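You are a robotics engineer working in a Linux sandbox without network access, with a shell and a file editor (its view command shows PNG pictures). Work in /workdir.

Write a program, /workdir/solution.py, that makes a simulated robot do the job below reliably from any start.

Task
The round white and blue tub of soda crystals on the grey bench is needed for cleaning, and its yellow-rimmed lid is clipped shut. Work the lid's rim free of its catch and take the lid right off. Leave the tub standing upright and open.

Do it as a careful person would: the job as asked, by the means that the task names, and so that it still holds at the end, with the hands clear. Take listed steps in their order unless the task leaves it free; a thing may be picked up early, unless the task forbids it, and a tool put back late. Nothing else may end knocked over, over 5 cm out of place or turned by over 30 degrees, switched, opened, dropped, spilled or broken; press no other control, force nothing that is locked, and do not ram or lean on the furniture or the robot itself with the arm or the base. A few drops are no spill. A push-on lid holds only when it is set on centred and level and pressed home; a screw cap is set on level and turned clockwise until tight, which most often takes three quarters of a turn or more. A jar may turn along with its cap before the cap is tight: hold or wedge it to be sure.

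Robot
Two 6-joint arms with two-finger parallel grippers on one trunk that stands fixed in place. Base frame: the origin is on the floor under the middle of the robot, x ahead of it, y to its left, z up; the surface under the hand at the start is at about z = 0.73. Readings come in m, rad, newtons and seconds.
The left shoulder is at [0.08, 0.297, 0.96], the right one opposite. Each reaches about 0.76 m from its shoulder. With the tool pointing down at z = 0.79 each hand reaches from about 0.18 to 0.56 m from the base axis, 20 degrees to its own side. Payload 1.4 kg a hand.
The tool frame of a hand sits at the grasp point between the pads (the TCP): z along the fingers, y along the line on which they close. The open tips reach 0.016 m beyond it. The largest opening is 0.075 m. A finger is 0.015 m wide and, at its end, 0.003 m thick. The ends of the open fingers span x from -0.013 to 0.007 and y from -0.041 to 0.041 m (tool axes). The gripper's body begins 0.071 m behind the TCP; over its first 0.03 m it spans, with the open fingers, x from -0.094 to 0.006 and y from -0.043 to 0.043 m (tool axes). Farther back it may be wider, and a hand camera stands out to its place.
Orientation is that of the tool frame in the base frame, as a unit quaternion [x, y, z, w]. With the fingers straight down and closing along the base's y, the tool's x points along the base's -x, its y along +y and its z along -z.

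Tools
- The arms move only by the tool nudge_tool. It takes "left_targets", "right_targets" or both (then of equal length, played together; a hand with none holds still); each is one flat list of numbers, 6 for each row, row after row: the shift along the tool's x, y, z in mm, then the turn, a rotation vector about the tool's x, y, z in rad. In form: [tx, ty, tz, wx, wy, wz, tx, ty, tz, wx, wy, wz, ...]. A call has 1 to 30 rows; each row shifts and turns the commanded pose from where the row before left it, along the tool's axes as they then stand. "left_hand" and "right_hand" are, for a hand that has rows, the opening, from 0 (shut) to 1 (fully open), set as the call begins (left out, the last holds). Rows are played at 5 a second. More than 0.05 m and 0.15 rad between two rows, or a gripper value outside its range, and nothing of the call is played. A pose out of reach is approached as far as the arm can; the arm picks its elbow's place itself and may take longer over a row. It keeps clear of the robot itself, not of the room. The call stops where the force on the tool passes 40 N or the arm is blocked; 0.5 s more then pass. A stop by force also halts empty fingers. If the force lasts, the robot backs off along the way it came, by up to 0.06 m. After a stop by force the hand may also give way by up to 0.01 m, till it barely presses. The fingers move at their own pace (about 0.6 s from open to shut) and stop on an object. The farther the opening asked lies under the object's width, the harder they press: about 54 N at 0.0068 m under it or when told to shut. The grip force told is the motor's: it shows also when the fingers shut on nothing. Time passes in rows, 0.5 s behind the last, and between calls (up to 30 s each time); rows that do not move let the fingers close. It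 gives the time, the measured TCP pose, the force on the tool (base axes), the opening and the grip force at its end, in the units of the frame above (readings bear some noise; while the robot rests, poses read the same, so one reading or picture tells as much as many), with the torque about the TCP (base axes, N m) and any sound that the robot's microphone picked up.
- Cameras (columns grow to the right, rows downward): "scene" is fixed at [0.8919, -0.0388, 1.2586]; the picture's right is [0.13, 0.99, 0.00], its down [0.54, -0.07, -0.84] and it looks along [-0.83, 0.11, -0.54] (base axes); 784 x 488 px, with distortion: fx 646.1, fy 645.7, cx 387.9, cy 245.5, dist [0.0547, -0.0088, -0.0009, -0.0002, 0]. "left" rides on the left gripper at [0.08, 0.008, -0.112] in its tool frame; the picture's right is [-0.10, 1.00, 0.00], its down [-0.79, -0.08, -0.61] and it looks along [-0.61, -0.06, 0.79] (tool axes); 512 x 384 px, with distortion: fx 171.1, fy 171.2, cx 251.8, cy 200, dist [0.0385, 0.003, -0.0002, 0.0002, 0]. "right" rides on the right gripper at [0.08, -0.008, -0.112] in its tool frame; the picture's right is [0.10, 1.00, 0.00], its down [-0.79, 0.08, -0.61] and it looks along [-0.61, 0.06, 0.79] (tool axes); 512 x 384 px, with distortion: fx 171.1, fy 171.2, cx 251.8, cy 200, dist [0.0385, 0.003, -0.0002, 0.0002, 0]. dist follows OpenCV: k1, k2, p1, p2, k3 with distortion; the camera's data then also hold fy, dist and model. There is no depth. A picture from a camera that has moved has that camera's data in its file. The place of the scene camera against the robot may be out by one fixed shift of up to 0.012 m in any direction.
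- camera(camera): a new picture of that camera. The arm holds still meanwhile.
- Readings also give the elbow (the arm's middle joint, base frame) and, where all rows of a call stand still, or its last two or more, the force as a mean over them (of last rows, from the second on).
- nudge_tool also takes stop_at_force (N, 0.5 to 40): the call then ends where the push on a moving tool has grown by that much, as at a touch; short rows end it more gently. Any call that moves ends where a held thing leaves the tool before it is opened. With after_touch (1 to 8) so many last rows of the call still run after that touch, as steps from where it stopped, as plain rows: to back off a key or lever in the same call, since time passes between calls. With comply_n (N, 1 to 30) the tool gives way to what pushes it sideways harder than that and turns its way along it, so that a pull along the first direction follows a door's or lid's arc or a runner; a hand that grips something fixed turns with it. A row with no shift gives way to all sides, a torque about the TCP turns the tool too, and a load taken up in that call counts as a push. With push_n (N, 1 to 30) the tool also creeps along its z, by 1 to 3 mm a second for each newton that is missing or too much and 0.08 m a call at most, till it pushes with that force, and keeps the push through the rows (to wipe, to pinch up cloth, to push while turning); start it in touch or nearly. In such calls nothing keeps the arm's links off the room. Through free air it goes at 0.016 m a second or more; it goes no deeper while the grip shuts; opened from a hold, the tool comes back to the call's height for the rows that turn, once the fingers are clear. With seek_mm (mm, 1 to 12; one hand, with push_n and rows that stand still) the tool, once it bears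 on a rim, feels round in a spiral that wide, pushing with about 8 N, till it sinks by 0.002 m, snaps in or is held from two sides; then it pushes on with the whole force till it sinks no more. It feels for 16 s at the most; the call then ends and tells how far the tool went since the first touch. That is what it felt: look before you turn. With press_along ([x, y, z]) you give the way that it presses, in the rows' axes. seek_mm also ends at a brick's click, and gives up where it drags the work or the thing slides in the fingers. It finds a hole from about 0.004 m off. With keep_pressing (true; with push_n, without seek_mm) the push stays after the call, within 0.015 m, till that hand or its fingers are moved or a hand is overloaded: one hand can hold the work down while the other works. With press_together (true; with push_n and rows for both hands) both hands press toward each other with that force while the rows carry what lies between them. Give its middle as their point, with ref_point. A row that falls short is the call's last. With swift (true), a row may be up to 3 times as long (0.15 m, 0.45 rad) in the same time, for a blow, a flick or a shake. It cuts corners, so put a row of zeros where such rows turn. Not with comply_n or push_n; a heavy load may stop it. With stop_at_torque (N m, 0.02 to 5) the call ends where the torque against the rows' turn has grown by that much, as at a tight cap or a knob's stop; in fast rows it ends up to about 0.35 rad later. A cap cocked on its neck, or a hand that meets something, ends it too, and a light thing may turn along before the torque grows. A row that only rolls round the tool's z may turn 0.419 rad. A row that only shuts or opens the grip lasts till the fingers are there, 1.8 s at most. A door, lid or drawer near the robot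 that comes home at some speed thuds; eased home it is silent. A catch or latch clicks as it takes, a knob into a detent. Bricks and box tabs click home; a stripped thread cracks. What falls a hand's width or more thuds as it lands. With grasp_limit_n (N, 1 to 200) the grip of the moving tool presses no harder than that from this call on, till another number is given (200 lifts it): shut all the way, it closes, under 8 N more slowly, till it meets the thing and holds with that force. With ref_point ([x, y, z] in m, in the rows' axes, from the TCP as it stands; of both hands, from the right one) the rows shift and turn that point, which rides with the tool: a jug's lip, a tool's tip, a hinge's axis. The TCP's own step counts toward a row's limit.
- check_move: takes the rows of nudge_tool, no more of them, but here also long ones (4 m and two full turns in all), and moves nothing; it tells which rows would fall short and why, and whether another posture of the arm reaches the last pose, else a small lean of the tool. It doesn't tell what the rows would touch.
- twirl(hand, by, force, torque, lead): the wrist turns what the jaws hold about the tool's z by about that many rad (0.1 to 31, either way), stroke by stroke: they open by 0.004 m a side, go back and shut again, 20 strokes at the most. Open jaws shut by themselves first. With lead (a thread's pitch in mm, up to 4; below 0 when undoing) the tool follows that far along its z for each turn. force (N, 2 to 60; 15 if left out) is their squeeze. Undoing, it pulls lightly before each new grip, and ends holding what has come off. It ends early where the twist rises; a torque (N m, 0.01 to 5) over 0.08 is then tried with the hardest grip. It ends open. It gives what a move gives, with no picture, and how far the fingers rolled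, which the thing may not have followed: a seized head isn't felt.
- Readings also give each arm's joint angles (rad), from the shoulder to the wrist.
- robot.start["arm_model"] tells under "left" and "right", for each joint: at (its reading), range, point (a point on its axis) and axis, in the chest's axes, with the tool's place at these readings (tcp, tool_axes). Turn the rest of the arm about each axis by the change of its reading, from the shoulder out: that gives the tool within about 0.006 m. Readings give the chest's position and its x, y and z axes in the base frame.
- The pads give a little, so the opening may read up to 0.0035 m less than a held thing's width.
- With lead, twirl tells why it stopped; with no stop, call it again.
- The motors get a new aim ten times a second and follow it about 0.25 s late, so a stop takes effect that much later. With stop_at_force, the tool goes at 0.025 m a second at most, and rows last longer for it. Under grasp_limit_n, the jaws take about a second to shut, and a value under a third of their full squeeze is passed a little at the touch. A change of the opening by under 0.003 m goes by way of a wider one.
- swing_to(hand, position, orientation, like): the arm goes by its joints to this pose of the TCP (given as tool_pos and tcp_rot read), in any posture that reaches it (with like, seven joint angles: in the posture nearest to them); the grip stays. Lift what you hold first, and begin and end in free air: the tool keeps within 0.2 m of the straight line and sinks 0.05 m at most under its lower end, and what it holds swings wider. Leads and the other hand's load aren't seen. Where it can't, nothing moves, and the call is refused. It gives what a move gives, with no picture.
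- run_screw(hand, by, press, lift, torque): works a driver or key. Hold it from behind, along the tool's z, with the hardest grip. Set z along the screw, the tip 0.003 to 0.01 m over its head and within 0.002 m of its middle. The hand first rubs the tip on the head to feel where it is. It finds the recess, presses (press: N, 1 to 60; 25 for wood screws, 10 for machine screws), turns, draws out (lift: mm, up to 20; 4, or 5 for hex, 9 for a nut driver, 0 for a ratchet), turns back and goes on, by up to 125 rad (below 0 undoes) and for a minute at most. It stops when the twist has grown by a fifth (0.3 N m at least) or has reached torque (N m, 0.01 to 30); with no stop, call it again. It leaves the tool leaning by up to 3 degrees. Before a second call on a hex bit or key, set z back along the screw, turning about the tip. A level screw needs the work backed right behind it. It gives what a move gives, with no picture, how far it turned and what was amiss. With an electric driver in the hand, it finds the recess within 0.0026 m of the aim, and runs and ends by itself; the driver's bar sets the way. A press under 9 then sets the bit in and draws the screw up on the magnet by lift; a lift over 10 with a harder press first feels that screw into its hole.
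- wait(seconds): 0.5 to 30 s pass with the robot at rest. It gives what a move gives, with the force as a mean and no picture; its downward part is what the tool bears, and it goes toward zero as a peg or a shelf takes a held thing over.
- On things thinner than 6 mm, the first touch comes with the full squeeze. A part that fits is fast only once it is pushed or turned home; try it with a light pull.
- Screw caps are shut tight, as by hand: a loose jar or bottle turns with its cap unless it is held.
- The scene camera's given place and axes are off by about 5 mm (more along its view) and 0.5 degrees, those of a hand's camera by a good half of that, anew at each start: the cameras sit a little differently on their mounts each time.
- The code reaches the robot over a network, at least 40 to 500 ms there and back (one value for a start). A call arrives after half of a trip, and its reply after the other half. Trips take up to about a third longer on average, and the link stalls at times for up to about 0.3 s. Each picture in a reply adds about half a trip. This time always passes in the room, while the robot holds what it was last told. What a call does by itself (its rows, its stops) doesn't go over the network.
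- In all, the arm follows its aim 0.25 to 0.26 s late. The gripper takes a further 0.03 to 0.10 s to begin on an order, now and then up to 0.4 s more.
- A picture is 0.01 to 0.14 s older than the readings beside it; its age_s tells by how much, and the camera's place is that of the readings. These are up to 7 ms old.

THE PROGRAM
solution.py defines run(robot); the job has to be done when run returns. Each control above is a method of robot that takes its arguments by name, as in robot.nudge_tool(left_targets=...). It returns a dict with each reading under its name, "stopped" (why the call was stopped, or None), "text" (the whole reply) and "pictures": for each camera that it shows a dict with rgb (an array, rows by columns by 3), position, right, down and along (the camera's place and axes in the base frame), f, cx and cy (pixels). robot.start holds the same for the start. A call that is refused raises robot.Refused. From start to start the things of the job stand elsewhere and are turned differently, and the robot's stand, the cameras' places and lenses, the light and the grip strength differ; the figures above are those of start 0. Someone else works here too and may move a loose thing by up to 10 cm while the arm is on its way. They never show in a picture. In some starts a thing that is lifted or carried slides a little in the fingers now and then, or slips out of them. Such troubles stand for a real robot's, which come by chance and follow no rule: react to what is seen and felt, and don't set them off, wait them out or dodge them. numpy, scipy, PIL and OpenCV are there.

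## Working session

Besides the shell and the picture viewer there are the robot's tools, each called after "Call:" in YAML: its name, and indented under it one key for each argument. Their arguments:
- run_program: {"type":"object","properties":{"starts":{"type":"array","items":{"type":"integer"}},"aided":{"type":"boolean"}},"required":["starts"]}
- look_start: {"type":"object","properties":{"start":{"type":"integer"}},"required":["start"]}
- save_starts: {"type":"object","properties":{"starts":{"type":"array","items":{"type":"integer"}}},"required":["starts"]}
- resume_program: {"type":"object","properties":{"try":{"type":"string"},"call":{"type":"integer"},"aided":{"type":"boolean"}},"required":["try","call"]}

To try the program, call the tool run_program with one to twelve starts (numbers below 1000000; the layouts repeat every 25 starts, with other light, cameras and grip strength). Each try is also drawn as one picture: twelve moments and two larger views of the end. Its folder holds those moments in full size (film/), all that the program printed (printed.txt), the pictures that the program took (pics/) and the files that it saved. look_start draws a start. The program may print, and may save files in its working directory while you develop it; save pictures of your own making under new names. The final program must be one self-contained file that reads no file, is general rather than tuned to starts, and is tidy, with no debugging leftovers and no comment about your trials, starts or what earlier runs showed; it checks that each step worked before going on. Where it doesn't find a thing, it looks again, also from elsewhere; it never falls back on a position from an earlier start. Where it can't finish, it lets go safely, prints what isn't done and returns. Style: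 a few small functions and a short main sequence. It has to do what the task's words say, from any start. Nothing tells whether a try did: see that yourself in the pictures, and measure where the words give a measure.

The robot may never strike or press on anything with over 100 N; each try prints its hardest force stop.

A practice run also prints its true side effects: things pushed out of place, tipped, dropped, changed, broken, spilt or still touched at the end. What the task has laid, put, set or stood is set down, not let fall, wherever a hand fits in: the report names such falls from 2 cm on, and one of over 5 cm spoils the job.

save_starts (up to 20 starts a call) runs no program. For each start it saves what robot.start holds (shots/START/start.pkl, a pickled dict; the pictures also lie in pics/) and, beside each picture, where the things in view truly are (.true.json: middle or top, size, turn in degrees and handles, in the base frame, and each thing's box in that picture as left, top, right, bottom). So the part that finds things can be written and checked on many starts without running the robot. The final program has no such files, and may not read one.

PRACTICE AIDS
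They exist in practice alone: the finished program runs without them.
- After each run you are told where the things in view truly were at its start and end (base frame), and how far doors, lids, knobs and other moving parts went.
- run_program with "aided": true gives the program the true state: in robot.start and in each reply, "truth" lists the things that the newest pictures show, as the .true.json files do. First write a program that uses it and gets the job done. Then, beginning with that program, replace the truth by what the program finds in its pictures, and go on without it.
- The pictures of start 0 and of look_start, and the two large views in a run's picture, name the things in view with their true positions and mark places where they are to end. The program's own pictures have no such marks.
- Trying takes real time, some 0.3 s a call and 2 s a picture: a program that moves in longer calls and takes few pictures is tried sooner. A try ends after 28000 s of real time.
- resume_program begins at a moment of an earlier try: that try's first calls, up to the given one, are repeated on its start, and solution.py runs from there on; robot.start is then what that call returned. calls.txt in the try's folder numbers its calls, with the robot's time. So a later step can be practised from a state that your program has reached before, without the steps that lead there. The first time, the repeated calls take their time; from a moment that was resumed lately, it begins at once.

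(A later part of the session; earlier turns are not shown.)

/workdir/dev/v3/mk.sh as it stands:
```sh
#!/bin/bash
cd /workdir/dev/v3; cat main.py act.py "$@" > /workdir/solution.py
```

```bash
cd /workdir; cat dev/v4/main.py
```

```text
"""Unclip the lid of the soda tub, lift it off and lay it on the bench.

One hand backs the tub. From the other side, shut fingertips go against the wall just under the
rim and are spread: the lower one holds the wall down while the upper one lifts the rim out of
its catch. The loose lid is then pinched by its rim and laid on a clear patch of the bench.
"""
import re
from collections import namedtuple
from itertools import product

import cv2
import numpy as np
from scipy.optimize import least_squares
from scipy.spatial.transform import Rotation

UP = np.array([0.0, 0.0, 1.0])
BENCH_Z = 0.73
LID_ABOVE_BENCH = 0.106
LID_R, LID_H, LABEL_R, WALL_R = 0.0578, 0.010, 0.0475, 0.054
FINGERTIP = np.array([-0.003, 0.0, 0.016])  # tool frame: middle of the shut tips' edge
TIP_CORNER = np.array([0.007, 0.0, 0.016])  # tool frame: that edge's corner on the camera's side
LEAD = 0.11  # how far the lower prying tip advances on the upper one, per unit of opening
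HOLD, LIFT = 0.022, 0.08  # how deep the carried lid lies in the fingers, and how far it is lifted
LAY_PITCH, LEAVE_PITCH = np.radians([20, 35])
FAR_EDGE_DOWN = (2 * LID_R - HOLD) * np.sin(LAY_PITCH)  # how far the tilted lid reaches under the tips
CELL, HOLE_PITCH = 0.002, 0.1

Pose = namedtuple("Pose", "p R")
Lid = namedtuple("Lid", "centre up score")
# Tips at the wall: heading of the tub's middle from them, their depth under the lid's middle,
# the hand's angles (off that heading, down, about itself) and the side that its camera is on.
Stance = namedtuple("Stance", "inward below slant pitch cant flip")


class GiveUp(Exception):
    """The job cannot be finished."""


# ---------------------------------------------------------------- geometry

def unit(v):
    return v / np.linalg.norm(v)


def turn(vector):
    return cv2.Rodrigues(np.asarray(vector, float))[0]


def tilt_to(up):
    return turn(np.cross(UP, up))


def turn_between(start, end):
    """Rotation vector, in the axes of start, that leads to end."""
    return Rotation.from_matrix(start.T @ end).as_rotvec()


def level(heading):
    return np.array([np.cos(heading), np.sin(heading), 0.0])


def hand_axes(heading, pitch, flip):
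    """Fingers pitched down along heading; camera to their left (flip 1), right (-1) or under them (0)."""
    z = level(heading) * np.cos(pitch) - UP * np.sin(pitch)
    y = level(heading + np.pi / 2)
    return np.column_stack([np.cross(y, z), y, z]) @ turn([0, 0, flip * np.pi / 2])


def circle(centre, up, radius):
    angle = np.linspace(0, 2 * np.pi, 48, endpoint=False)[:, None]
    x = unit(np.cross(up, [0.3, 1.0, 0.0]))
    return centre + radius * (np.cos(angle) * x + np.sin(angle) * np.cross(up, x))


# ---------------------------------------------------------------- arm

class Arm:
    """One arm: its model, its last readings (pose) and the pose it was last told to take (aim)."""

    JOINTS = [0, 1, 3, 4, 5, 6]
    DRAG = np.array([0.004, 0.014, 0.006, 0.005, 0.006, 0.003])  # rad that friction holds each joint back
    STIFFNESS = np.array([80, 80, 80, 10, 10, 10])  # N m per rad

    def __init__(self, robot, side, sounds):
        model, chest = robot.start["arm_model"][side], np.array(robot.start["chest position"])
        self.robot, self.side, self.sign = robot, side, 1 if side == "left" else -1
        self.rest, self.axes = np.array(model["at"])[self.JOINTS], np.array(model["axis"])[self.JOINTS]
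        self.points = np.array(model["point"])[self.JOINTS] + chest
        self.low, self.high = (np.array(model["range"])[self.JOINTS] + [0.03, -0.03]).T
        self.low[2] = 0.45  # the elbow stays bent
        self.tool = Pose(model["tcp"] + chest, Rotation.from_matrix(np.transpose(model["tool_axes"])).as_matrix())
        self.sounds, self.camera_error = sounds, None
        self.read(robot.start)
        self.goal = self.aim = self.pose

    def read(self, reply):
        self.pose = Pose(np.array(reply[self.side + "_tool_pos"]),
                         Rotation.from_quat(reply[self.side + "_tcp_rot"]).as_matrix())
        self.joints = np.array(reply[self.side + "_joint angles"])[self.JOINTS]
        self.width = reply[self.side + "_grip_width"]
        self.listen(reply)

    def listen(self, reply):
        self.sounds += re.findall("pop|snap", str(reply.get("heard")))

    def bearing(self, point):
        return np.arctan2(*(point - self.points[0])[1::-1])

    def forward(self, joints):
        """Tool pose and Jacobian at these joint angles."""
        R, shift, points, axes = np.eye(3), np.zeros(3), [], []
        for angle, axis, point in zip(joints - self.rest, self.axes, self.points):
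            points.append(R @ point + shift)
            axes.append(R @ axis)
            R = R @ turn(unit(axis) * angle)
            shift = points[-1] - R @ point
        p = R @ self.tool.p + shift
        return Pose(p, R @ self.tool.R), np.hstack([np.cross(axes, p - np.array(points)), axes]).T

    def solve(self, goal, joints=None):
        """Joint angles for goal and whether they reach it; at a joint's end the orientation gives way."""
        if joints is None:
            joints = np.array([-self.sign * self.bearing(goal.p), 0.8, 1.2, -0.5, 1.57, 0.0])
        weight = np.repeat([1.0, 0.08], 3)
        for _ in range(40):
            pose, jacobian = self.forward(joints)
            error = weight * np.r_[goal.p - pose.p, pose.R @ turn_between(pose.R, goal.R)]
            jacobian, free = jacobian * weight[:, None], np.ones(6)
            for _ in range(2):
                J = jacobian * free
                step = np.linalg.solve(J.T @ J + 2e-5 * np.eye(6), J.T @ error)
                free *= ~(((joints <= self.low) & (step < 0)) | ((joints >= self.high) & (step > 0)))
            joints = np.clip(joints + step / max(1, np.abs(step).max() / 0.4), self.low, self.high)
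            if np.abs(step).max() < 1e-3:
                break
        return joints, np.linalg.norm(error) < 1e-3

    def reaches(self, *poses):
        return all(self.solve(pose)[1] for pose in poses)

    def rows(self, poses):
        """The poses as nudge_tool's rows, going on from the aim."""
        return [float(x) for before, pose in zip([self.aim] + poses, poses)
                for x in (*(before.R.T @ (pose.p - before.p) * 1000), *turn_between(before.R, pose.R))]

    def pressing(self, forces):
        """The aims that make the soft arm press with these forces where it stands."""
        joints = self.solve(self.goal, self.joints)[0]
        give = self.forward(joints)[1][:3] / self.STIFFNESS
        return [self.forward(joints + force @ give)[0] for force in forces]

    def outermost(self, lean):
        """The shoulder's least inward swing at this lean of the upper arm: a drawer juts out on the left."""
        return 0.25 - 0.7 * max(0, lean - 0.6) if self.side == "left" else -np.pi

    def path(self, goal, step):
        """The reachable pose nearest to goal, and aims about step apart that lead there by way of the joints."""
        start = self.solve(self.aim, self.joints)[0]
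        near = np.linalg.norm(turn_between(self.aim.R, goal.R)) < 0.5
        end = self.solve(goal, start if near else None)[0]
        last, poses = end + self.DRAG * np.clip((end - self.joints) / 0.003, -1, 1), [self.aim]
        beyond = [max(0, self.outermost(joints[1]) - joints[0]) for joints in (start, last)]
        for share in np.linspace(0, 1, 120):
            joints = start + (last - start) * share
            joints[0] = max(joints[0], self.outermost(joints[1]) - np.interp(share, [0, 1], beyond))
            pose = self.forward(joints)[0]
            if share == 1 or np.linalg.norm(pose.p - poses[-1].p) > step \
                    or np.linalg.norm(turn_between(poses[-1].R, pose.R)) > 0.11:
                poses.append(pose)
        return self.forward(end)[0], poses[1:]

    def move(self, goal, step=0.03, opening=None, **stops):
        self.goal, poses = self.path(goal, step)
        follow({self: poses}, opening, **stops)

    def may_move(self, goal):
        """Whether the arm gets to goal without meeting the robot's own body."""
        poses = self.path(goal, 0.04)[1][::-2][::-1]
        return "fall short" not in self.robot.check_move(**{self.side + "_targets": self.rows(poses)})["text"]

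    def shift(self, by, step=0.03, **stops):
        self.move(Pose(self.goal.p + by, self.goal.R), step, **stops)

    def grip(self, opening):
        follow({self: [self.aim] * 3}, opening)

    def picture(self):
        """A picture from the hand; the first that shows the fingers shut corrects the camera's place."""
        reply = self.robot.camera(camera=self.side)
        self.listen(reply)
        pic = dict(reply["pictures"][self.side])
        if self.camera_error is None and self.width < 0.001:
            self.camera_error = camera_error(pic, self.pose)
        if self.camera_error is not None:
            pic["position"] = pic["position"] + self.pose.R @ self.camera_error
        return pic


def follow(paths, opening=None, **stops):
    """Play each arm's poses, all arms in step; where they are cut short, the arms' aims stay there."""
    robot, length = next((arm.robot, len(poses)) for arm, poses in paths.items())
    hands = {} if opening is None else {arm.side + "_hand": opening for arm in paths}
    for first in range(0, length, 30):
        rows = {arm.side + "_targets": arm.rows(poses[first:first + 30]) for arm, poses in paths.items()}
        reply = robot.nudge_tool(**rows, **hands, **stops)
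        for arm, poses in paths.items():
            arm.read(reply)
            arm.aim = poses[:first + 30][-1]
        if reply["stopped"] or any(float(gap) > 0.004 for gap in re.findall(r"short by ([\d.]+) m", reply["text"])):
            for arm in paths:
                arm.goal = arm.aim = arm.pose
            return


# ---------------------------------------------------------------- seeing the lid

def camera_axes(pic):
    return np.array([pic["right"], pic["down"], pic["along"]], float)


def flatten(pic, points):
    """Points as seen by an ideal camera of focal length 1."""
    seen = (points - pic["position"]) @ camera_axes(pic).T
    return seen[:, :2] / np.maximum(seen[:, 2:], 0.01)


def pixels(pic, points):
    flat = flatten(pic, points)
    r2 = (flat ** 2).sum(1, keepdims=True)
    return flat * (1 + pic["dist"][0] * r2 + pic["dist"][1] * r2 ** 2) * [pic["f"], pic["fy"]] + [pic["cx"], pic["cy"]]


def finger_outline(grow):
    """Points along the outline of the shut fingers (tool frame), grown outward by grow."""
    z = np.linspace(-0.046, 0.014, 40)
    y = np.interp(z, [-0.05, -0.012, 0.0, 0.014], [0.0215, 0.006, 0.0037, 0.0015]) + grow
    y, z = np.r_[y, -y, np.zeros(8)], np.r_[z, z, np.full(8, 0.0155 + 2 * grow)]
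    return np.column_stack([np.full(len(z), TIP_CORNER[0]), y, z])


def camera_error(pic, tool):
    """The shift of the hand's camera (tool axes) that puts the shut fingers where it shows them."""
    grey = np.log(cv2.GaussianBlur(pic["rgb"].mean(2).astype(np.float32), (0, 0), 0.7) + 10)
    shifts = np.mgrid[-27:28, -27:28].reshape(2, -1).T * 0.0003 @ camera_axes(pic)[:2]

    def shade(grow):
        points = tool.p + finger_outline(grow) @ tool.R.T - shifts[:, None]
        where = pixels(pic, points.reshape(-1, 3)).astype(np.float32).reshape(len(shifts), -1, 2)
        return cv2.remap(grey, where, None, cv2.INTER_LINEAR)

    return tool.R.T @ shifts[np.sqrt(np.abs(shade(0.0007) - shade(-0.0007))).mean(1).argmax()]


def yellow_mask(pic):
    """Yellow pixels at double size; near clear yellow, a washed-out one counts too."""
    image = cv2.GaussianBlur(cv2.resize(pic["rgb"], None, fx=2, fy=2).astype(np.float32), (0, 0), 1.0)
    cast = np.median((pic["rgb"] + 10.0) / (pic["rgb"][..., 1:2] + 10.0), (0, 1))
    glare = np.clip((image[..., :2].min(2) - 190) / 50, 0, 1)
    r, g, b = (image / cast ** (1 - glare[..., None])).transpose(2, 0, 1)
    yellow = np.where(g - b > 0.57 * (r - b), (np.minimum(r, 1.15 * g) - b) / (r + 20), 0)
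    near = cv2.dilate((yellow > 0.33 - 0.15 * glare).astype(np.uint8), np.ones((31, 31), np.uint8))
    return near & (yellow > 0.2 - 0.16 * glare)


def lid_shapes(pic, centre, up):
    """Points whose hull is the lid's outline, and those whose hull is not yellow (label or tub)."""
    half = up * LID_H / 2
    shapes = [np.vstack([circle(centre - half, up, LID_R), circle(centre + 0.6 * half, up, LID_R),
                         circle(centre + half, up, LID_R - 0.002)])]
    height = (pic["position"] - centre) @ up
    if height > LID_H:
        shapes.append(circle(centre + 0.8 * half, up, LABEL_R))
    elif height < -LID_H:
        shapes.append(np.vstack([circle(centre - half, up, WALL_R), circle(centre - 10 * half, up, WALL_R)]))
    return shapes


def edge_gaps(pic, edge, centre, up):
    """Pixels from each edge point to the nearest outline of a lid placed so."""
    gaps = []
    for shape in lid_shapes(pic, centre, up):
        hull = cv2.convexHull(flatten(pic, shape).astype(np.float32))[:, 0].astype(float)
        normal = (np.roll(hull, -1, 0) - hull)[:, ::-1] * [1, -1]
        normal /= np.linalg.norm(normal, axis=1, keepdims=True) + 1e-12
        gaps.append((edge @ normal.T - (normal * hull).sum(1)).max(1) * pic["f"])
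    return np.where(np.abs(gaps[0]) < np.abs(gaps[-1]), gaps[0], gaps[-1])


def fit_lid(pic, mask, edge, guess, leeway):
    """Fit the lid to the yellow edge; leeway holds how far it may be from guess (x, y, z, lean)."""
    spread = np.array([*leeway, leeway[-1]])

    def place(change):
        return guess.centre + change[:3], unit(guess.up + np.r_[change[3:], 0])

    def cost(change, scale):
        gaps = edge_gaps(pic, edge, *place(change)) / scale
        return np.r_[gaps / np.sqrt(1 + gaps ** 2) * np.sqrt(60 / len(gaps)), change / spread]

    change = np.zeros(5)
    for scale in (12, 4, 1.2, 0.6):
        change = least_squares(cost, change, x_scale=[.01, .01, .01, .1, .1], max_nfev=12, ftol=1e-4, args=(scale,)).x
    expected = np.zeros_like(mask)
    for value, shape in zip((1, 0), lid_shapes(pic, *place(change))):
        corners = np.clip(pixels(pic, shape) * 2 + 0.5, -4000, 4000).round().astype(np.int32)
        cv2.fillConvexPoly(expected, cv2.convexHull(corners), value)
    on_outline = (np.abs(edge_gaps(pic, edge, *place(change))) < 1.2).mean()
    return Lid(*place(change), on_outline * (expected & mask).sum() / max(expected.sum(), 1))


def yellow_patches(pic, mask):
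    """Edge points (flattened) of the largest yellow patches."""
    lens = np.array([[pic["f"], 0, pic["cx"]], [0, pic["fy"], pic["cy"]], [0, 0, 1]])
    _, labels, stats, _ = cv2.connectedComponentsWithStats(cv2.dilate(mask, np.ones((15, 15), np.uint8)))
    for label in np.argsort(-stats[1:, cv2.CC_STAT_AREA])[:5] + 1:
        points = np.vstack(cv2.findContours(mask * (labels == label), cv2.RETR_LIST, cv2.CHAIN_APPROX_NONE)[0])
        points = points[((points > 1) & (points < np.array(mask.shape[::-1]) - 2)).all((1, 2))]
        if len(points) >= 80:
            outermost = (points[:, 0] @ circle(0, UP, 1.0)[:, :2].T).argmax(0)  # these tell its size
            points = (np.vstack([points[::max(1, len(points) // 150)], points[outermost]]) - 0.5) / 2
            yield cv2.undistortPoints(points, lens, np.array(pic["dist"], float))[:, 0]


def rough_places(pic, edge, height):
    """Where a lid with this edge may be: judged by its size and, seen from above, by its height."""
    rays = np.column_stack([edge, np.ones(len(edge))]) @ camera_axes(pic)
    rays /= np.linalg.norm(rays, axis=1, keepdims=True)
    a, b = rays[list(np.unravel_index(np.argmin(rays @ rays.T), (len(rays),) * 2))]
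    middle = unit(a + b)
    distances = [2 * LID_R / np.linalg.norm(a - b)]
    if middle[2] < -0.3:
        distances.append((height - pic["position"][2]) / middle[2])
    return [pic["position"] + middle * distance for distance in distances]


def best_lid(found):
    return max((lid for lid in found if lid.score > 0.35), key=lambda lid: lid.score, default=None)


def find_lid(pic, height=BENCH_Z + LID_ABOVE_BENCH):
    """The lid at about this height in the picture, or None."""
    mask = yellow_mask(pic)
    found = [fit_lid(pic, mask, edge, Lid(centre, UP, 0), (0.05, 0.05, 0.03, 0.08))
             for edge in yellow_patches(pic, mask)
             for centre in rough_places(pic, edge, height) if abs(centre[2] - height) < 0.08]
    return best_lid(lid for lid in found if abs(lid.centre[2] - height) < 0.05)


def find_lid_again(pic, known):
    """The lid close to where it was known to be, or None."""
    mask, found = yellow_mask(pic), []
    for edge in yellow_patches(pic, mask):
        centres = rough_places(pic, edge, known.centre[2])[:1] + [known.centre + up * UP for up in (0, 0.012, -0.012)]
        found += [fit_lid(pic, mask, edge, known._replace(centre=centre), (0.02, 0.02, 0.02, 0.08))
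                  for centre in centres if np.linalg.norm(centre - known.centre) < 0.05]
    return best_lid(lid for lid in found if np.linalg.norm(lid.centre - known.centre) < 0.03)
```

```bash
cd /workdir; cat dev/v4/act.py; cat dev/v4/mk.sh dev/v4/mkfinal.sh dev/v4/log.py
```

```text
# ---------------------------------------------------------------- seeing the bench

def bench_map(pic, tub):
    """The bench around the tub as from straight above (log colours), and each cell's place as x + iy."""
    steps = np.arange(-0.4, 0.4, CELL)
    places = tub + steps[:, None] + 1j * steps
    where = pixels(pic, np.column_stack([places.real.ravel(), places.imag.ravel(), np.full(places.size, BENCH_Z)]))
    where = where.astype(np.float32).reshape(*places.shape, 2)
    view = cv2.remap(np.log(pic["rgb"].astype(np.float32) + 20), where, None, cv2.INTER_LINEAR)
    return cv2.GaussianBlur(view, (0, 0), 0.8), places


def distance_from(mask):
    return cv2.distanceTransform((~mask).astype(np.uint8), cv2.DIST_L2, 5) * CELL


def read_bench(view):
    """Each cell's distance from the nearest thing or edge, and the cells of small dark dots."""
    plain = cv2.morphologyEx(view, cv2.MORPH_CLOSE, np.ones((9, 9), np.uint8))
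    change = cv2.morphologyEx(cv2.GaussianBlur(plain, (0, 0), 1.5), cv2.MORPH_GRADIENT, np.ones((5, 5), np.uint8))
    shade = plain.mean(2)
    room = distance_from((change.max(2) > 0.11) | (shade < np.median(shade[shade > 1]) - 0.6))
    _, _, stats, middles = cv2.connectedComponentsWithStats(((plain - view).mean(2) > 0.2).astype(np.uint8))
    column, row = middles[stats[:, 2:4].max(1) < 8].round().astype(int).T
    alone = room[row, column] > 0.008
    return room, (row[alone], column[alone])


def depth_on_bench(places, dots, tub):
    """How far places lie within the rectangle round the tub and the dots that form the bench's grid of holes."""
    gaps = (dots[:, None] - dots) / HOLE_PITCH
    axis = np.exp(0.25j * np.angle((gaps[np.abs(np.abs(gaps) - 1) < 0.08] ** 4).sum()))
    holes = dots[(np.abs((gaps / axis) ** 4 - 1) < 0.35).any(1)]
    known, places = np.r_[holes, tub] / axis, places / axis
    return np.min([places.real - known.real.min(), known.real.max() - places.real,
                   places.imag - known.imag.min(), known.imag.max() - places.imag], 0)


def clear_spots(pic, lid):
    """Points of the bench near the tub with room for the lid, the best first."""
    tub = complex(*lid.centre[:2])
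    view, places = bench_map(pic, tub)
    room, dots = read_bench(view)
    depth, away = depth_on_bench(places, places[dots], tub), np.abs(places - tub)
    merit = np.minimum(room, 0.09) + 0.5 * np.minimum(depth, 0.04) - 0.15 * np.abs(away - 0.17)
    fit = (room > LID_R + 0.005) & (depth > -0.005) & (np.indices(room.shape) % 8 == 0).all(0)
    return [np.array([spot.real, spot.imag, BENCH_Z]) for spot in places[fit][np.argsort(-merit[fit])]]


# ---------------------------------------------------------------- planning

def heading_of(stance):
    return stance.inward - stance.flip * stance.slant


def way_in(stance):
    return level((stance.inward + heading_of(stance)) / 2)


def wall_pose(lid, stance, depth):
    """The hand with the corner of its tips depth beyond the tub's wall."""
    lean = tilt_to(lid.up)
    R = lean @ hand_axes(heading_of(stance), stance.pitch, stance.flip) @ turn([0, 0, stance.flip * stance.cant])
    corner = depth * way_in(stance) - WALL_R * level(stance.inward) - stance.below * UP
    return Pose(lid.centre + lean @ corner - R @ TIP_CORNER, R)


def standoff_pose(lid, stance):
    """The hand short of the lid and above it, with all of it in view."""
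    R = wall_pose(lid, stance, 0).R
    return Pose(lid.centre - 0.115 * level(heading_of(stance)) - 0.03 * R[:, 0] + 0.065 * UP, R)


def lay_pose(arm, spot, height, pitch=LAY_PITCH):
    """The hand, pitched down, with its tips height above where it would hold a lid lying at spot."""
    heading = arm.bearing(spot)
    R = hand_axes(heading, pitch, -arm.sign)
    return Pose(spot - (LID_R - HOLD) * level(heading) + height * UP - R @ FINGERTIP, R)


def first_in_reach(arm, lid, stances):
    return next((stance for stance in stances if arm.reaches(
        wall_pose(lid, stance, 0.03), wall_pose(lid, stance, -0.03), standoff_pose(lid, stance))), None)


def pry_stances(arm, helper, lid):
    """Stances on opposite sides of the tub, for the prying hand and the bracing one (None if out of reach)."""
    alone = None
    for pitch, brace_pitches in product(np.radians([0, 3, 6]), np.radians([[30, 25], [20, 12]])):
        for inward in -arm.sign * np.radians([85, 95, 75, 105, 65, 55, 45]):
            cants = {slant: np.arcsin((LEAD + np.sin(pitch)) / np.sin(slant)) for slant in np.radians([25, 35])}
            stance = first_in_reach(arm, lid, (Stance(inward, 0.0115, slant, pitch, cant, -arm.sign)
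                                               for slant, cant in cants.items()))
            brace = stance and first_in_reach(helper, lid, (
                Stance(inward + np.pi, 0.02, slant, down, 0, arm.sign)
                for down, slant in product(brace_pitches, np.radians([25, 40, 55, 70]))))
            if brace:
                return stance, brace
            alone = alone or stance
    return alone, None


def pinch_stance(arm, lid):
    return first_in_reach(arm, lid, (
        Stance(arm.bearing(lid.centre) - arm.sign * away, -0.001, -0.19, pitch, 0, -arm.sign)
        for pitch, away in product(np.radians([0, 4, 8, 12, 16]), np.radians([20, 30, 10, 40, 0, 50, 60]))))


def clears_tub(arm, spot, lid, margin):
    """Whether the lid at spot, and the hand that lays it there, keep off the tub."""
    ahead, aside, _ = (lid.centre - spot) @ turn(UP * arm.bearing(spot))
    return np.hypot(ahead, aside) > 0.125 + margin and (ahead > 0.045 + margin or abs(aside) > 0.145 + margin)


def can_lay(arm, spot):
    lowest = [lay_pose(arm, spot, FAR_EDGE_DOWN), lay_pose(arm, spot - 0.05 * level(arm.bearing(spot)), 0, LEAVE_PITCH)]
    return arm.reaches(lay_pose(arm, spot, LID_ABOVE_BENCH + LIFT), *lowest) and all(map(arm.may_move, lowest))


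# ---------------------------------------------------------------- looking

def rise(arm):
    if arm.goal.p[2] < BENCH_Z + 0.17:
        arm.shift(UP * (BENCH_Z + 0.19 - arm.goal.p[2]))


def hover(arm, heading, reach, opening=None):
    """Hold the hand high over the bench at this heading and reach; far out, it tilts so that the elbow stays bent."""
    rise(arm)
    heading, excess = min(heading, -arm.outermost(0)), max(0, reach - 0.4)
    place = np.r_[(arm.points[0] + (reach - 0.6 * excess) * level(heading))[:2], BENCH_Z + 0.275]
    arm.move(Pose(place, hand_axes(heading, 1.4 - 1.8 * excess, 0)), opening=opening)


def park(arm):
    hover(arm, 0.4 * arm.sign, 0.27)


def overlook(arm, point, short=0.14):
    """Take a picture from above, with the hand that much short of point."""
    hover(arm, arm.bearing(point), max(0.25, np.linalg.norm((point - arm.points[0])[:2]) - short), 0.0)
    return arm.picture()


def locate(arms):
    """Where the lid is on the tub: from the scene camera, else from a hand above the bench."""
    for arm in arms:
        park(arm)
    lid = find_lid(arm.robot.camera(camera="scene")["pictures"]["scene"])
    for (x, y), arm in product(((0.6, 0.05), (0.48, -0.05), (0.65, 0.25)), arms):
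        if lid is None:
            lid = find_lid(overlook(arm, np.array([x, y * arm.sign, BENCH_Z])))
            park(arm)
    if lid is None:
        raise GiveUp("no lid is seen on the tub")
    return Lid(np.r_[lid.centre[:2], BENCH_Z + LID_ABOVE_BENCH], UP, lid.score)


def choose_spot(arm, lid):
    """A clear patch of the bench on which the hand can lay the lid."""
    for aside, short in ((0, 0.24), (0.12, 0.12), (-0.12, 0.2), (0.2, 0.3)):
        pic = overlook(arm, lid.centre + arm.sign * aside * level(np.pi / 2), short)
        for spot in clear_spots(pic, lid):
            if clears_tub(arm, spot, lid, 0.02) and can_lay(arm, spot):
                return spot
    raise GiveUp("there is no room to lay the lid, which lies loose on the tub")


def lid_lies_on_bench(arm, spot):
    return any(find_lid(overlook(arm, spot, short), spot[2] + LID_H) for short in (0.1, 0.2))


def tub_stands_open(arm, lid):
    """Whether the white inside of the tub shows where its lid was."""
    for short in (0.08, 0.14):
        pic = overlook(arm, lid.centre, short)
        white = pic["rgb"].min(2).astype(np.float32)
        mouth, around = (np.median(cv2.remap(white, pixels(pic, ring).astype(np.float32)[None], None, cv2.INTER_LINEAR))
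                         for ring in (circle(lid.centre, UP, 0.025), circle(lid.centre, UP, 0.1)))
        if mouth > 1.25 * around:
            return True
    return False


# ---------------------------------------------------------------- working the lid

def lid_is_loose(arm):
    """The catch pops as it lets go, and snaps if it takes again."""
    return arm.sounds[-1:] == ["pop"]


def holds_lid(arm):
    return 0.004 < arm.width < 0.014


def close_in(arm, lid, stance, opening):
    """Bring the tips near the wall by the hand's camera; the lid as that shows it, or None if it has gone."""
    arm.move(standoff_pose(lid, stance), opening=opening)
    seen = find_lid(arm.picture())
    if seen is None or np.linalg.norm((seen.centre - lid.centre)[:2]) > 0.05:
        return None
    for depth, step in ((-0.03, 0.02), (-0.008, 0.006)):
        arm.move(wall_pose(seen, stance, depth), step)
        seen = find_lid_again(arm.picture(), seen)
        if seen is None:
            return None
    return seen


def back_off(arm, stance):
    arm.shift(-0.035 * way_in(stance), 0.01)
    rise(arm)


def squeeze(stances, forces):
    follow({arm: arm.pressing(np.outer(forces, level(stance.inward))) for arm, stance in stances.items()})


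def pry(arm, stances, lid, force):
    """With the tub pressed between the hands, open the arm's tips between wall and rim; the lid as last seen."""
    near = []
    for hand, stance in stances.items():
        near.append(hand)
        seen = close_in(hand, lid, stance, 0.0)
        if seen is None:
            break
        hand.move(wall_pose(seen, stance, -0.001), 0.004)
    else:
        squeeze(stances, np.linspace(0, force, 10))
        arm.grip(0.3)
        squeeze(stances, np.linspace(force, 0, 8))
    for hand in reversed(near):
        back_off(hand, stances[hand])
    return seen


def unclip(arms):
    """Pry at the rim until the catch lets go; the arm that reaches the lid, and where the lid is."""
    for force in (8, 8, 10, 10, 13, 13):
        lid = locate(arms)
        for arm, helper in (arms, arms[::-1]):
            stance, brace = pry_stances(arm, helper, lid)
            if stance:
                break
        else:
            raise GiveUp("the tub is out of reach")
        if not lid_is_loose(arm):
            seen = pry(arm, {helper: brace, arm: stance}, lid, force) if brace else pry(arm, {arm: stance}, lid, 3)
            lid = seen._replace(up=UP) if seen else lid
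            park(helper)
        if lid_is_loose(arm):
            return arm, lid
    raise GiveUp("the lid is still clipped on")


def deepen_hold(arm, stance):
    """Draw the pinched lid part of the way off, rest it on the tub's brim and take hold further in."""
    way, clear = level(heading_of(stance)), 0.018 + 2 * LID_R * np.sin(stance.pitch)
    for by in (clear * UP, -0.025 * way, (0.004 - clear) * UP):
        arm.shift(by, 0.005)
    arm.picture()  #DEV
    arm.grip(0.45)
    arm.shift(0.02 * way - 0.003 * UP, 0.005)
    arm.grip(0.0)
    arm.picture()  #DEV


def take_lid(arm, lid, spot):
    """Pinch the loose lid by its rim and lift it clear of the tub; where it was, or None if it is not held."""
    stance = pinch_stance(arm, lid)
    if stance is None:
        raise GiveUp("the loose lid is out of reach")
    seen = close_in(arm, lid, stance, 0.45)
    if seen and clears_tub(arm, spot, seen, 0):
        arm.move(wall_pose(seen, stance, 0.006), 0.004)
        arm.grip(0.0)
        if holds_lid(arm) and lid_is_loose(arm):
            deepen_hold(arm, stance)
        if holds_lid(arm) and lid_is_loose(arm):
            arm.shift(LIFT * UP, 0.008)
            if holds_lid(arm):
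                return seen
        arm.grip(0.45)
    back_off(arm, stance)
    return None


def lay_lid(arm, spot):
    """Lower the lid's far edge onto the bench, then let the near edge down on the lower finger."""
    for height, pitch, step in ((LID_ABOVE_BENCH + LIFT, 0, 0.02), (FAR_EDGE_DOWN + 0.03, LAY_PITCH, 0.02),
                                (FAR_EDGE_DOWN + 0.002, LAY_PITCH, 0.005)):
        arm.move(lay_pose(arm, spot, height, pitch), step)
        if not holds_lid(arm):
            print("The lid slipped out of the fingers.")
            return
    arm.picture()  #DEV
    arm.grip(0.4)
    arm.picture()  #DEV
    arm.move(lay_pose(arm, spot, 0.0135, LEAVE_PITCH), 0.005, stop_at_force=15)
    arm.picture()  #DEV
    arm.shift(-0.045 * level(arm.bearing(spot)), 0.006)
    arm.picture()  #DEV


def let_go(arm):
    if holds_lid(arm):
        arm.shift(-(arm.goal.p[2] - BENCH_Z) * UP, 0.005, stop_at_force=8)
        arm.grip(0.45)
    rise(arm)


def open_tub(arms):
    for _ in range(4):
        arm, lid = unclip(arms)
        spot = choose_spot(arm, lid)
        taken = take_lid(arm, lid, spot)
        if taken:
            spot[2] = taken.centre[2] - LID_ABOVE_BENCH
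            lay_lid(arm, spot)
        if lid_lies_on_bench(arm, spot):
            if not tub_stands_open(arm, taken or lid):
                raise GiveUp("the lid is off, but the tub is not seen standing open")
            return
    raise GiveUp("the lid is still on the tub")


def run(robot):
    sounds = []
    arms = [Arm(robot, side, sounds) for side in ("left", "right")]
    try:
        open_tub(arms)
        print("The tub stands open and its lid lies on the bench.")
    except (GiveUp, robot.Refused) as trouble:
        print("Not done:", trouble)
        for arm in arms:
            let_go(arm)
#!/bin/bash
cd /workdir/dev/v4; cat main.py act.py "$@" > /workdir/solution.py
#!/bin/bash
cd /workdir/dev/v4; cat main.py act.py | grep -v '#DEV' > /workdir/solution.py


# ---- dev logging
np.set_printoptions(precision=3, suppress=True, linewidth=200)
_log = open('log.txt', 'w'); _n = [0]
def L(*a): print(*a, file=_log, flush=True)
def _fmt(x):
    if isinstance(x, Lid): return f'Lid({(x.centre*1000).round(1)} {x.up[:2]} {x.score:.2f})'
    if isinstance(x, np.ndarray): return str((x*1000).round(1))
    if isinstance(x, Stance): return f'St(in {np.degrees(x.inward):.0f} sl {np.degrees(x.slant):.0f} p {np.degrees(x.pitch):.0f} c {np.degrees(x.cant):.0f} {x.flip})'
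    if isinstance(x, (tuple, list)): return '(' + ' '.join(map(_fmt, x[:4])) + ')'
    return 'pic' if isinstance(x, dict) else str(x)
def _wrap(name):
    f = globals().get(name)
    if f is None: return
    def g(*a, **k):
        r = f(*a, **k); L(' ', name, '->', _fmt(r)); return r
    globals()[name] = g
for _x in 'camera_error find_lid pry_stances pinch_stance close_in unclip take_lid lay_lid locate choose_spot lid_lies_on_bench tub_stands_open'.split(): _wrap(_x)
class _Spy:
    def __init__(s, r): s.r = r; s.start = r.start; s.Refused = r.Refused; s.n = 0
    def __getattr__(s, name):
        def call(**k):
            rep = getattr(s.r, name)(**k); s.n += 1
            side = 'right' if 'right_targets' in k and 'left_targets' not in k else 'left'
            notes = [l for l in rep['text'].split('\n') if l.strip() and not l.startswith(('left_', 'right_', 'chest', 'clock', 'taken', 'stops so far', 'truth')) and 'picture' not in l and 'joints allow' not in l]
            if name == 'check_move': L(s.n, 'check', rep['text'][:60])
            elif name == 'camera':
                t = rep.get('truth') or []; t = (t['things'] if isinstance(t, dict) else t) or []
                L(s.n, 'camera', k['camera'], *[f"{x['name'][-3:]} {x['centre']} y{x['yaw']:.0f} t{x['tilt']}" for x in t if x['name'] in ('lid', 'soda crystals tub')], *notes)
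                cv2.imwrite(f'c{s.n:03d}.jpg', rep['pictures'][k['camera']]['rgb'][:, :, ::-1])
            else:
                L(s.n, f"t={rep['clock']:.1f}", side[0], len(k.get(side + '_targets', [])) // 6, 'rows', (np.array(rep[side + '_tool_pos']) * 1000).round(1), 'F', rep[side + '_force'], 'w', rep[side + '_grip_width'], rep[side + '_grasp_force'], 'q', np.round(rep[side + '_joint angles'], 2)[[0, 1, 3, 4, 5, 6]], *(['RF', rep['right_force']] if len([x for x in k if 'targets' in x]) > 1 else []), *notes)
            return rep
        return call
_run = run
def run(robot): _run(_Spy(robot))

_pic = Arm.picture
def _picture(arm):
    pic = _pic(arm); lid = _last.get(arm.side)
    if lid is not None and np.linalg.norm(arm.pose.p - lid.centre) < 0.11 and abs(arm.pose.p[2] - lid.centre[2]) < 0.04: lid = _again(pic, lid)
    else: lid = None
    if lid is not None:
        d = lid.centre - arm.pose.p - arm.pose.R @ TIP_CORNER
        below = d @ lid.up; d = d - below * lid.up; n = unit(d); R = arm.pose.R; ydown = -R[:, 1] * np.sign(R[2, 1])
        L(f"  geo gap {np.linalg.norm(d)*1000-54:.1f} below {below*1000:.1f} slant {np.degrees(np.arcsin(np.cross(R[:,2], n) @ lid.up)):.0f} lead {ydown @ n:.2f} pitch {np.degrees(np.arcsin(-R[:,2] @ lid.up)):.1f} score {lid.score:.2f}")
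    return pic
Arm.picture = _picture; _last = {}; _again = find_lid_again; _wp = wall_pose
def wall_pose(lid, stance, depth):
    _last['left' if stance.flip < 0 else 'right'] = lid; return _wp(lid, stance, depth)
```

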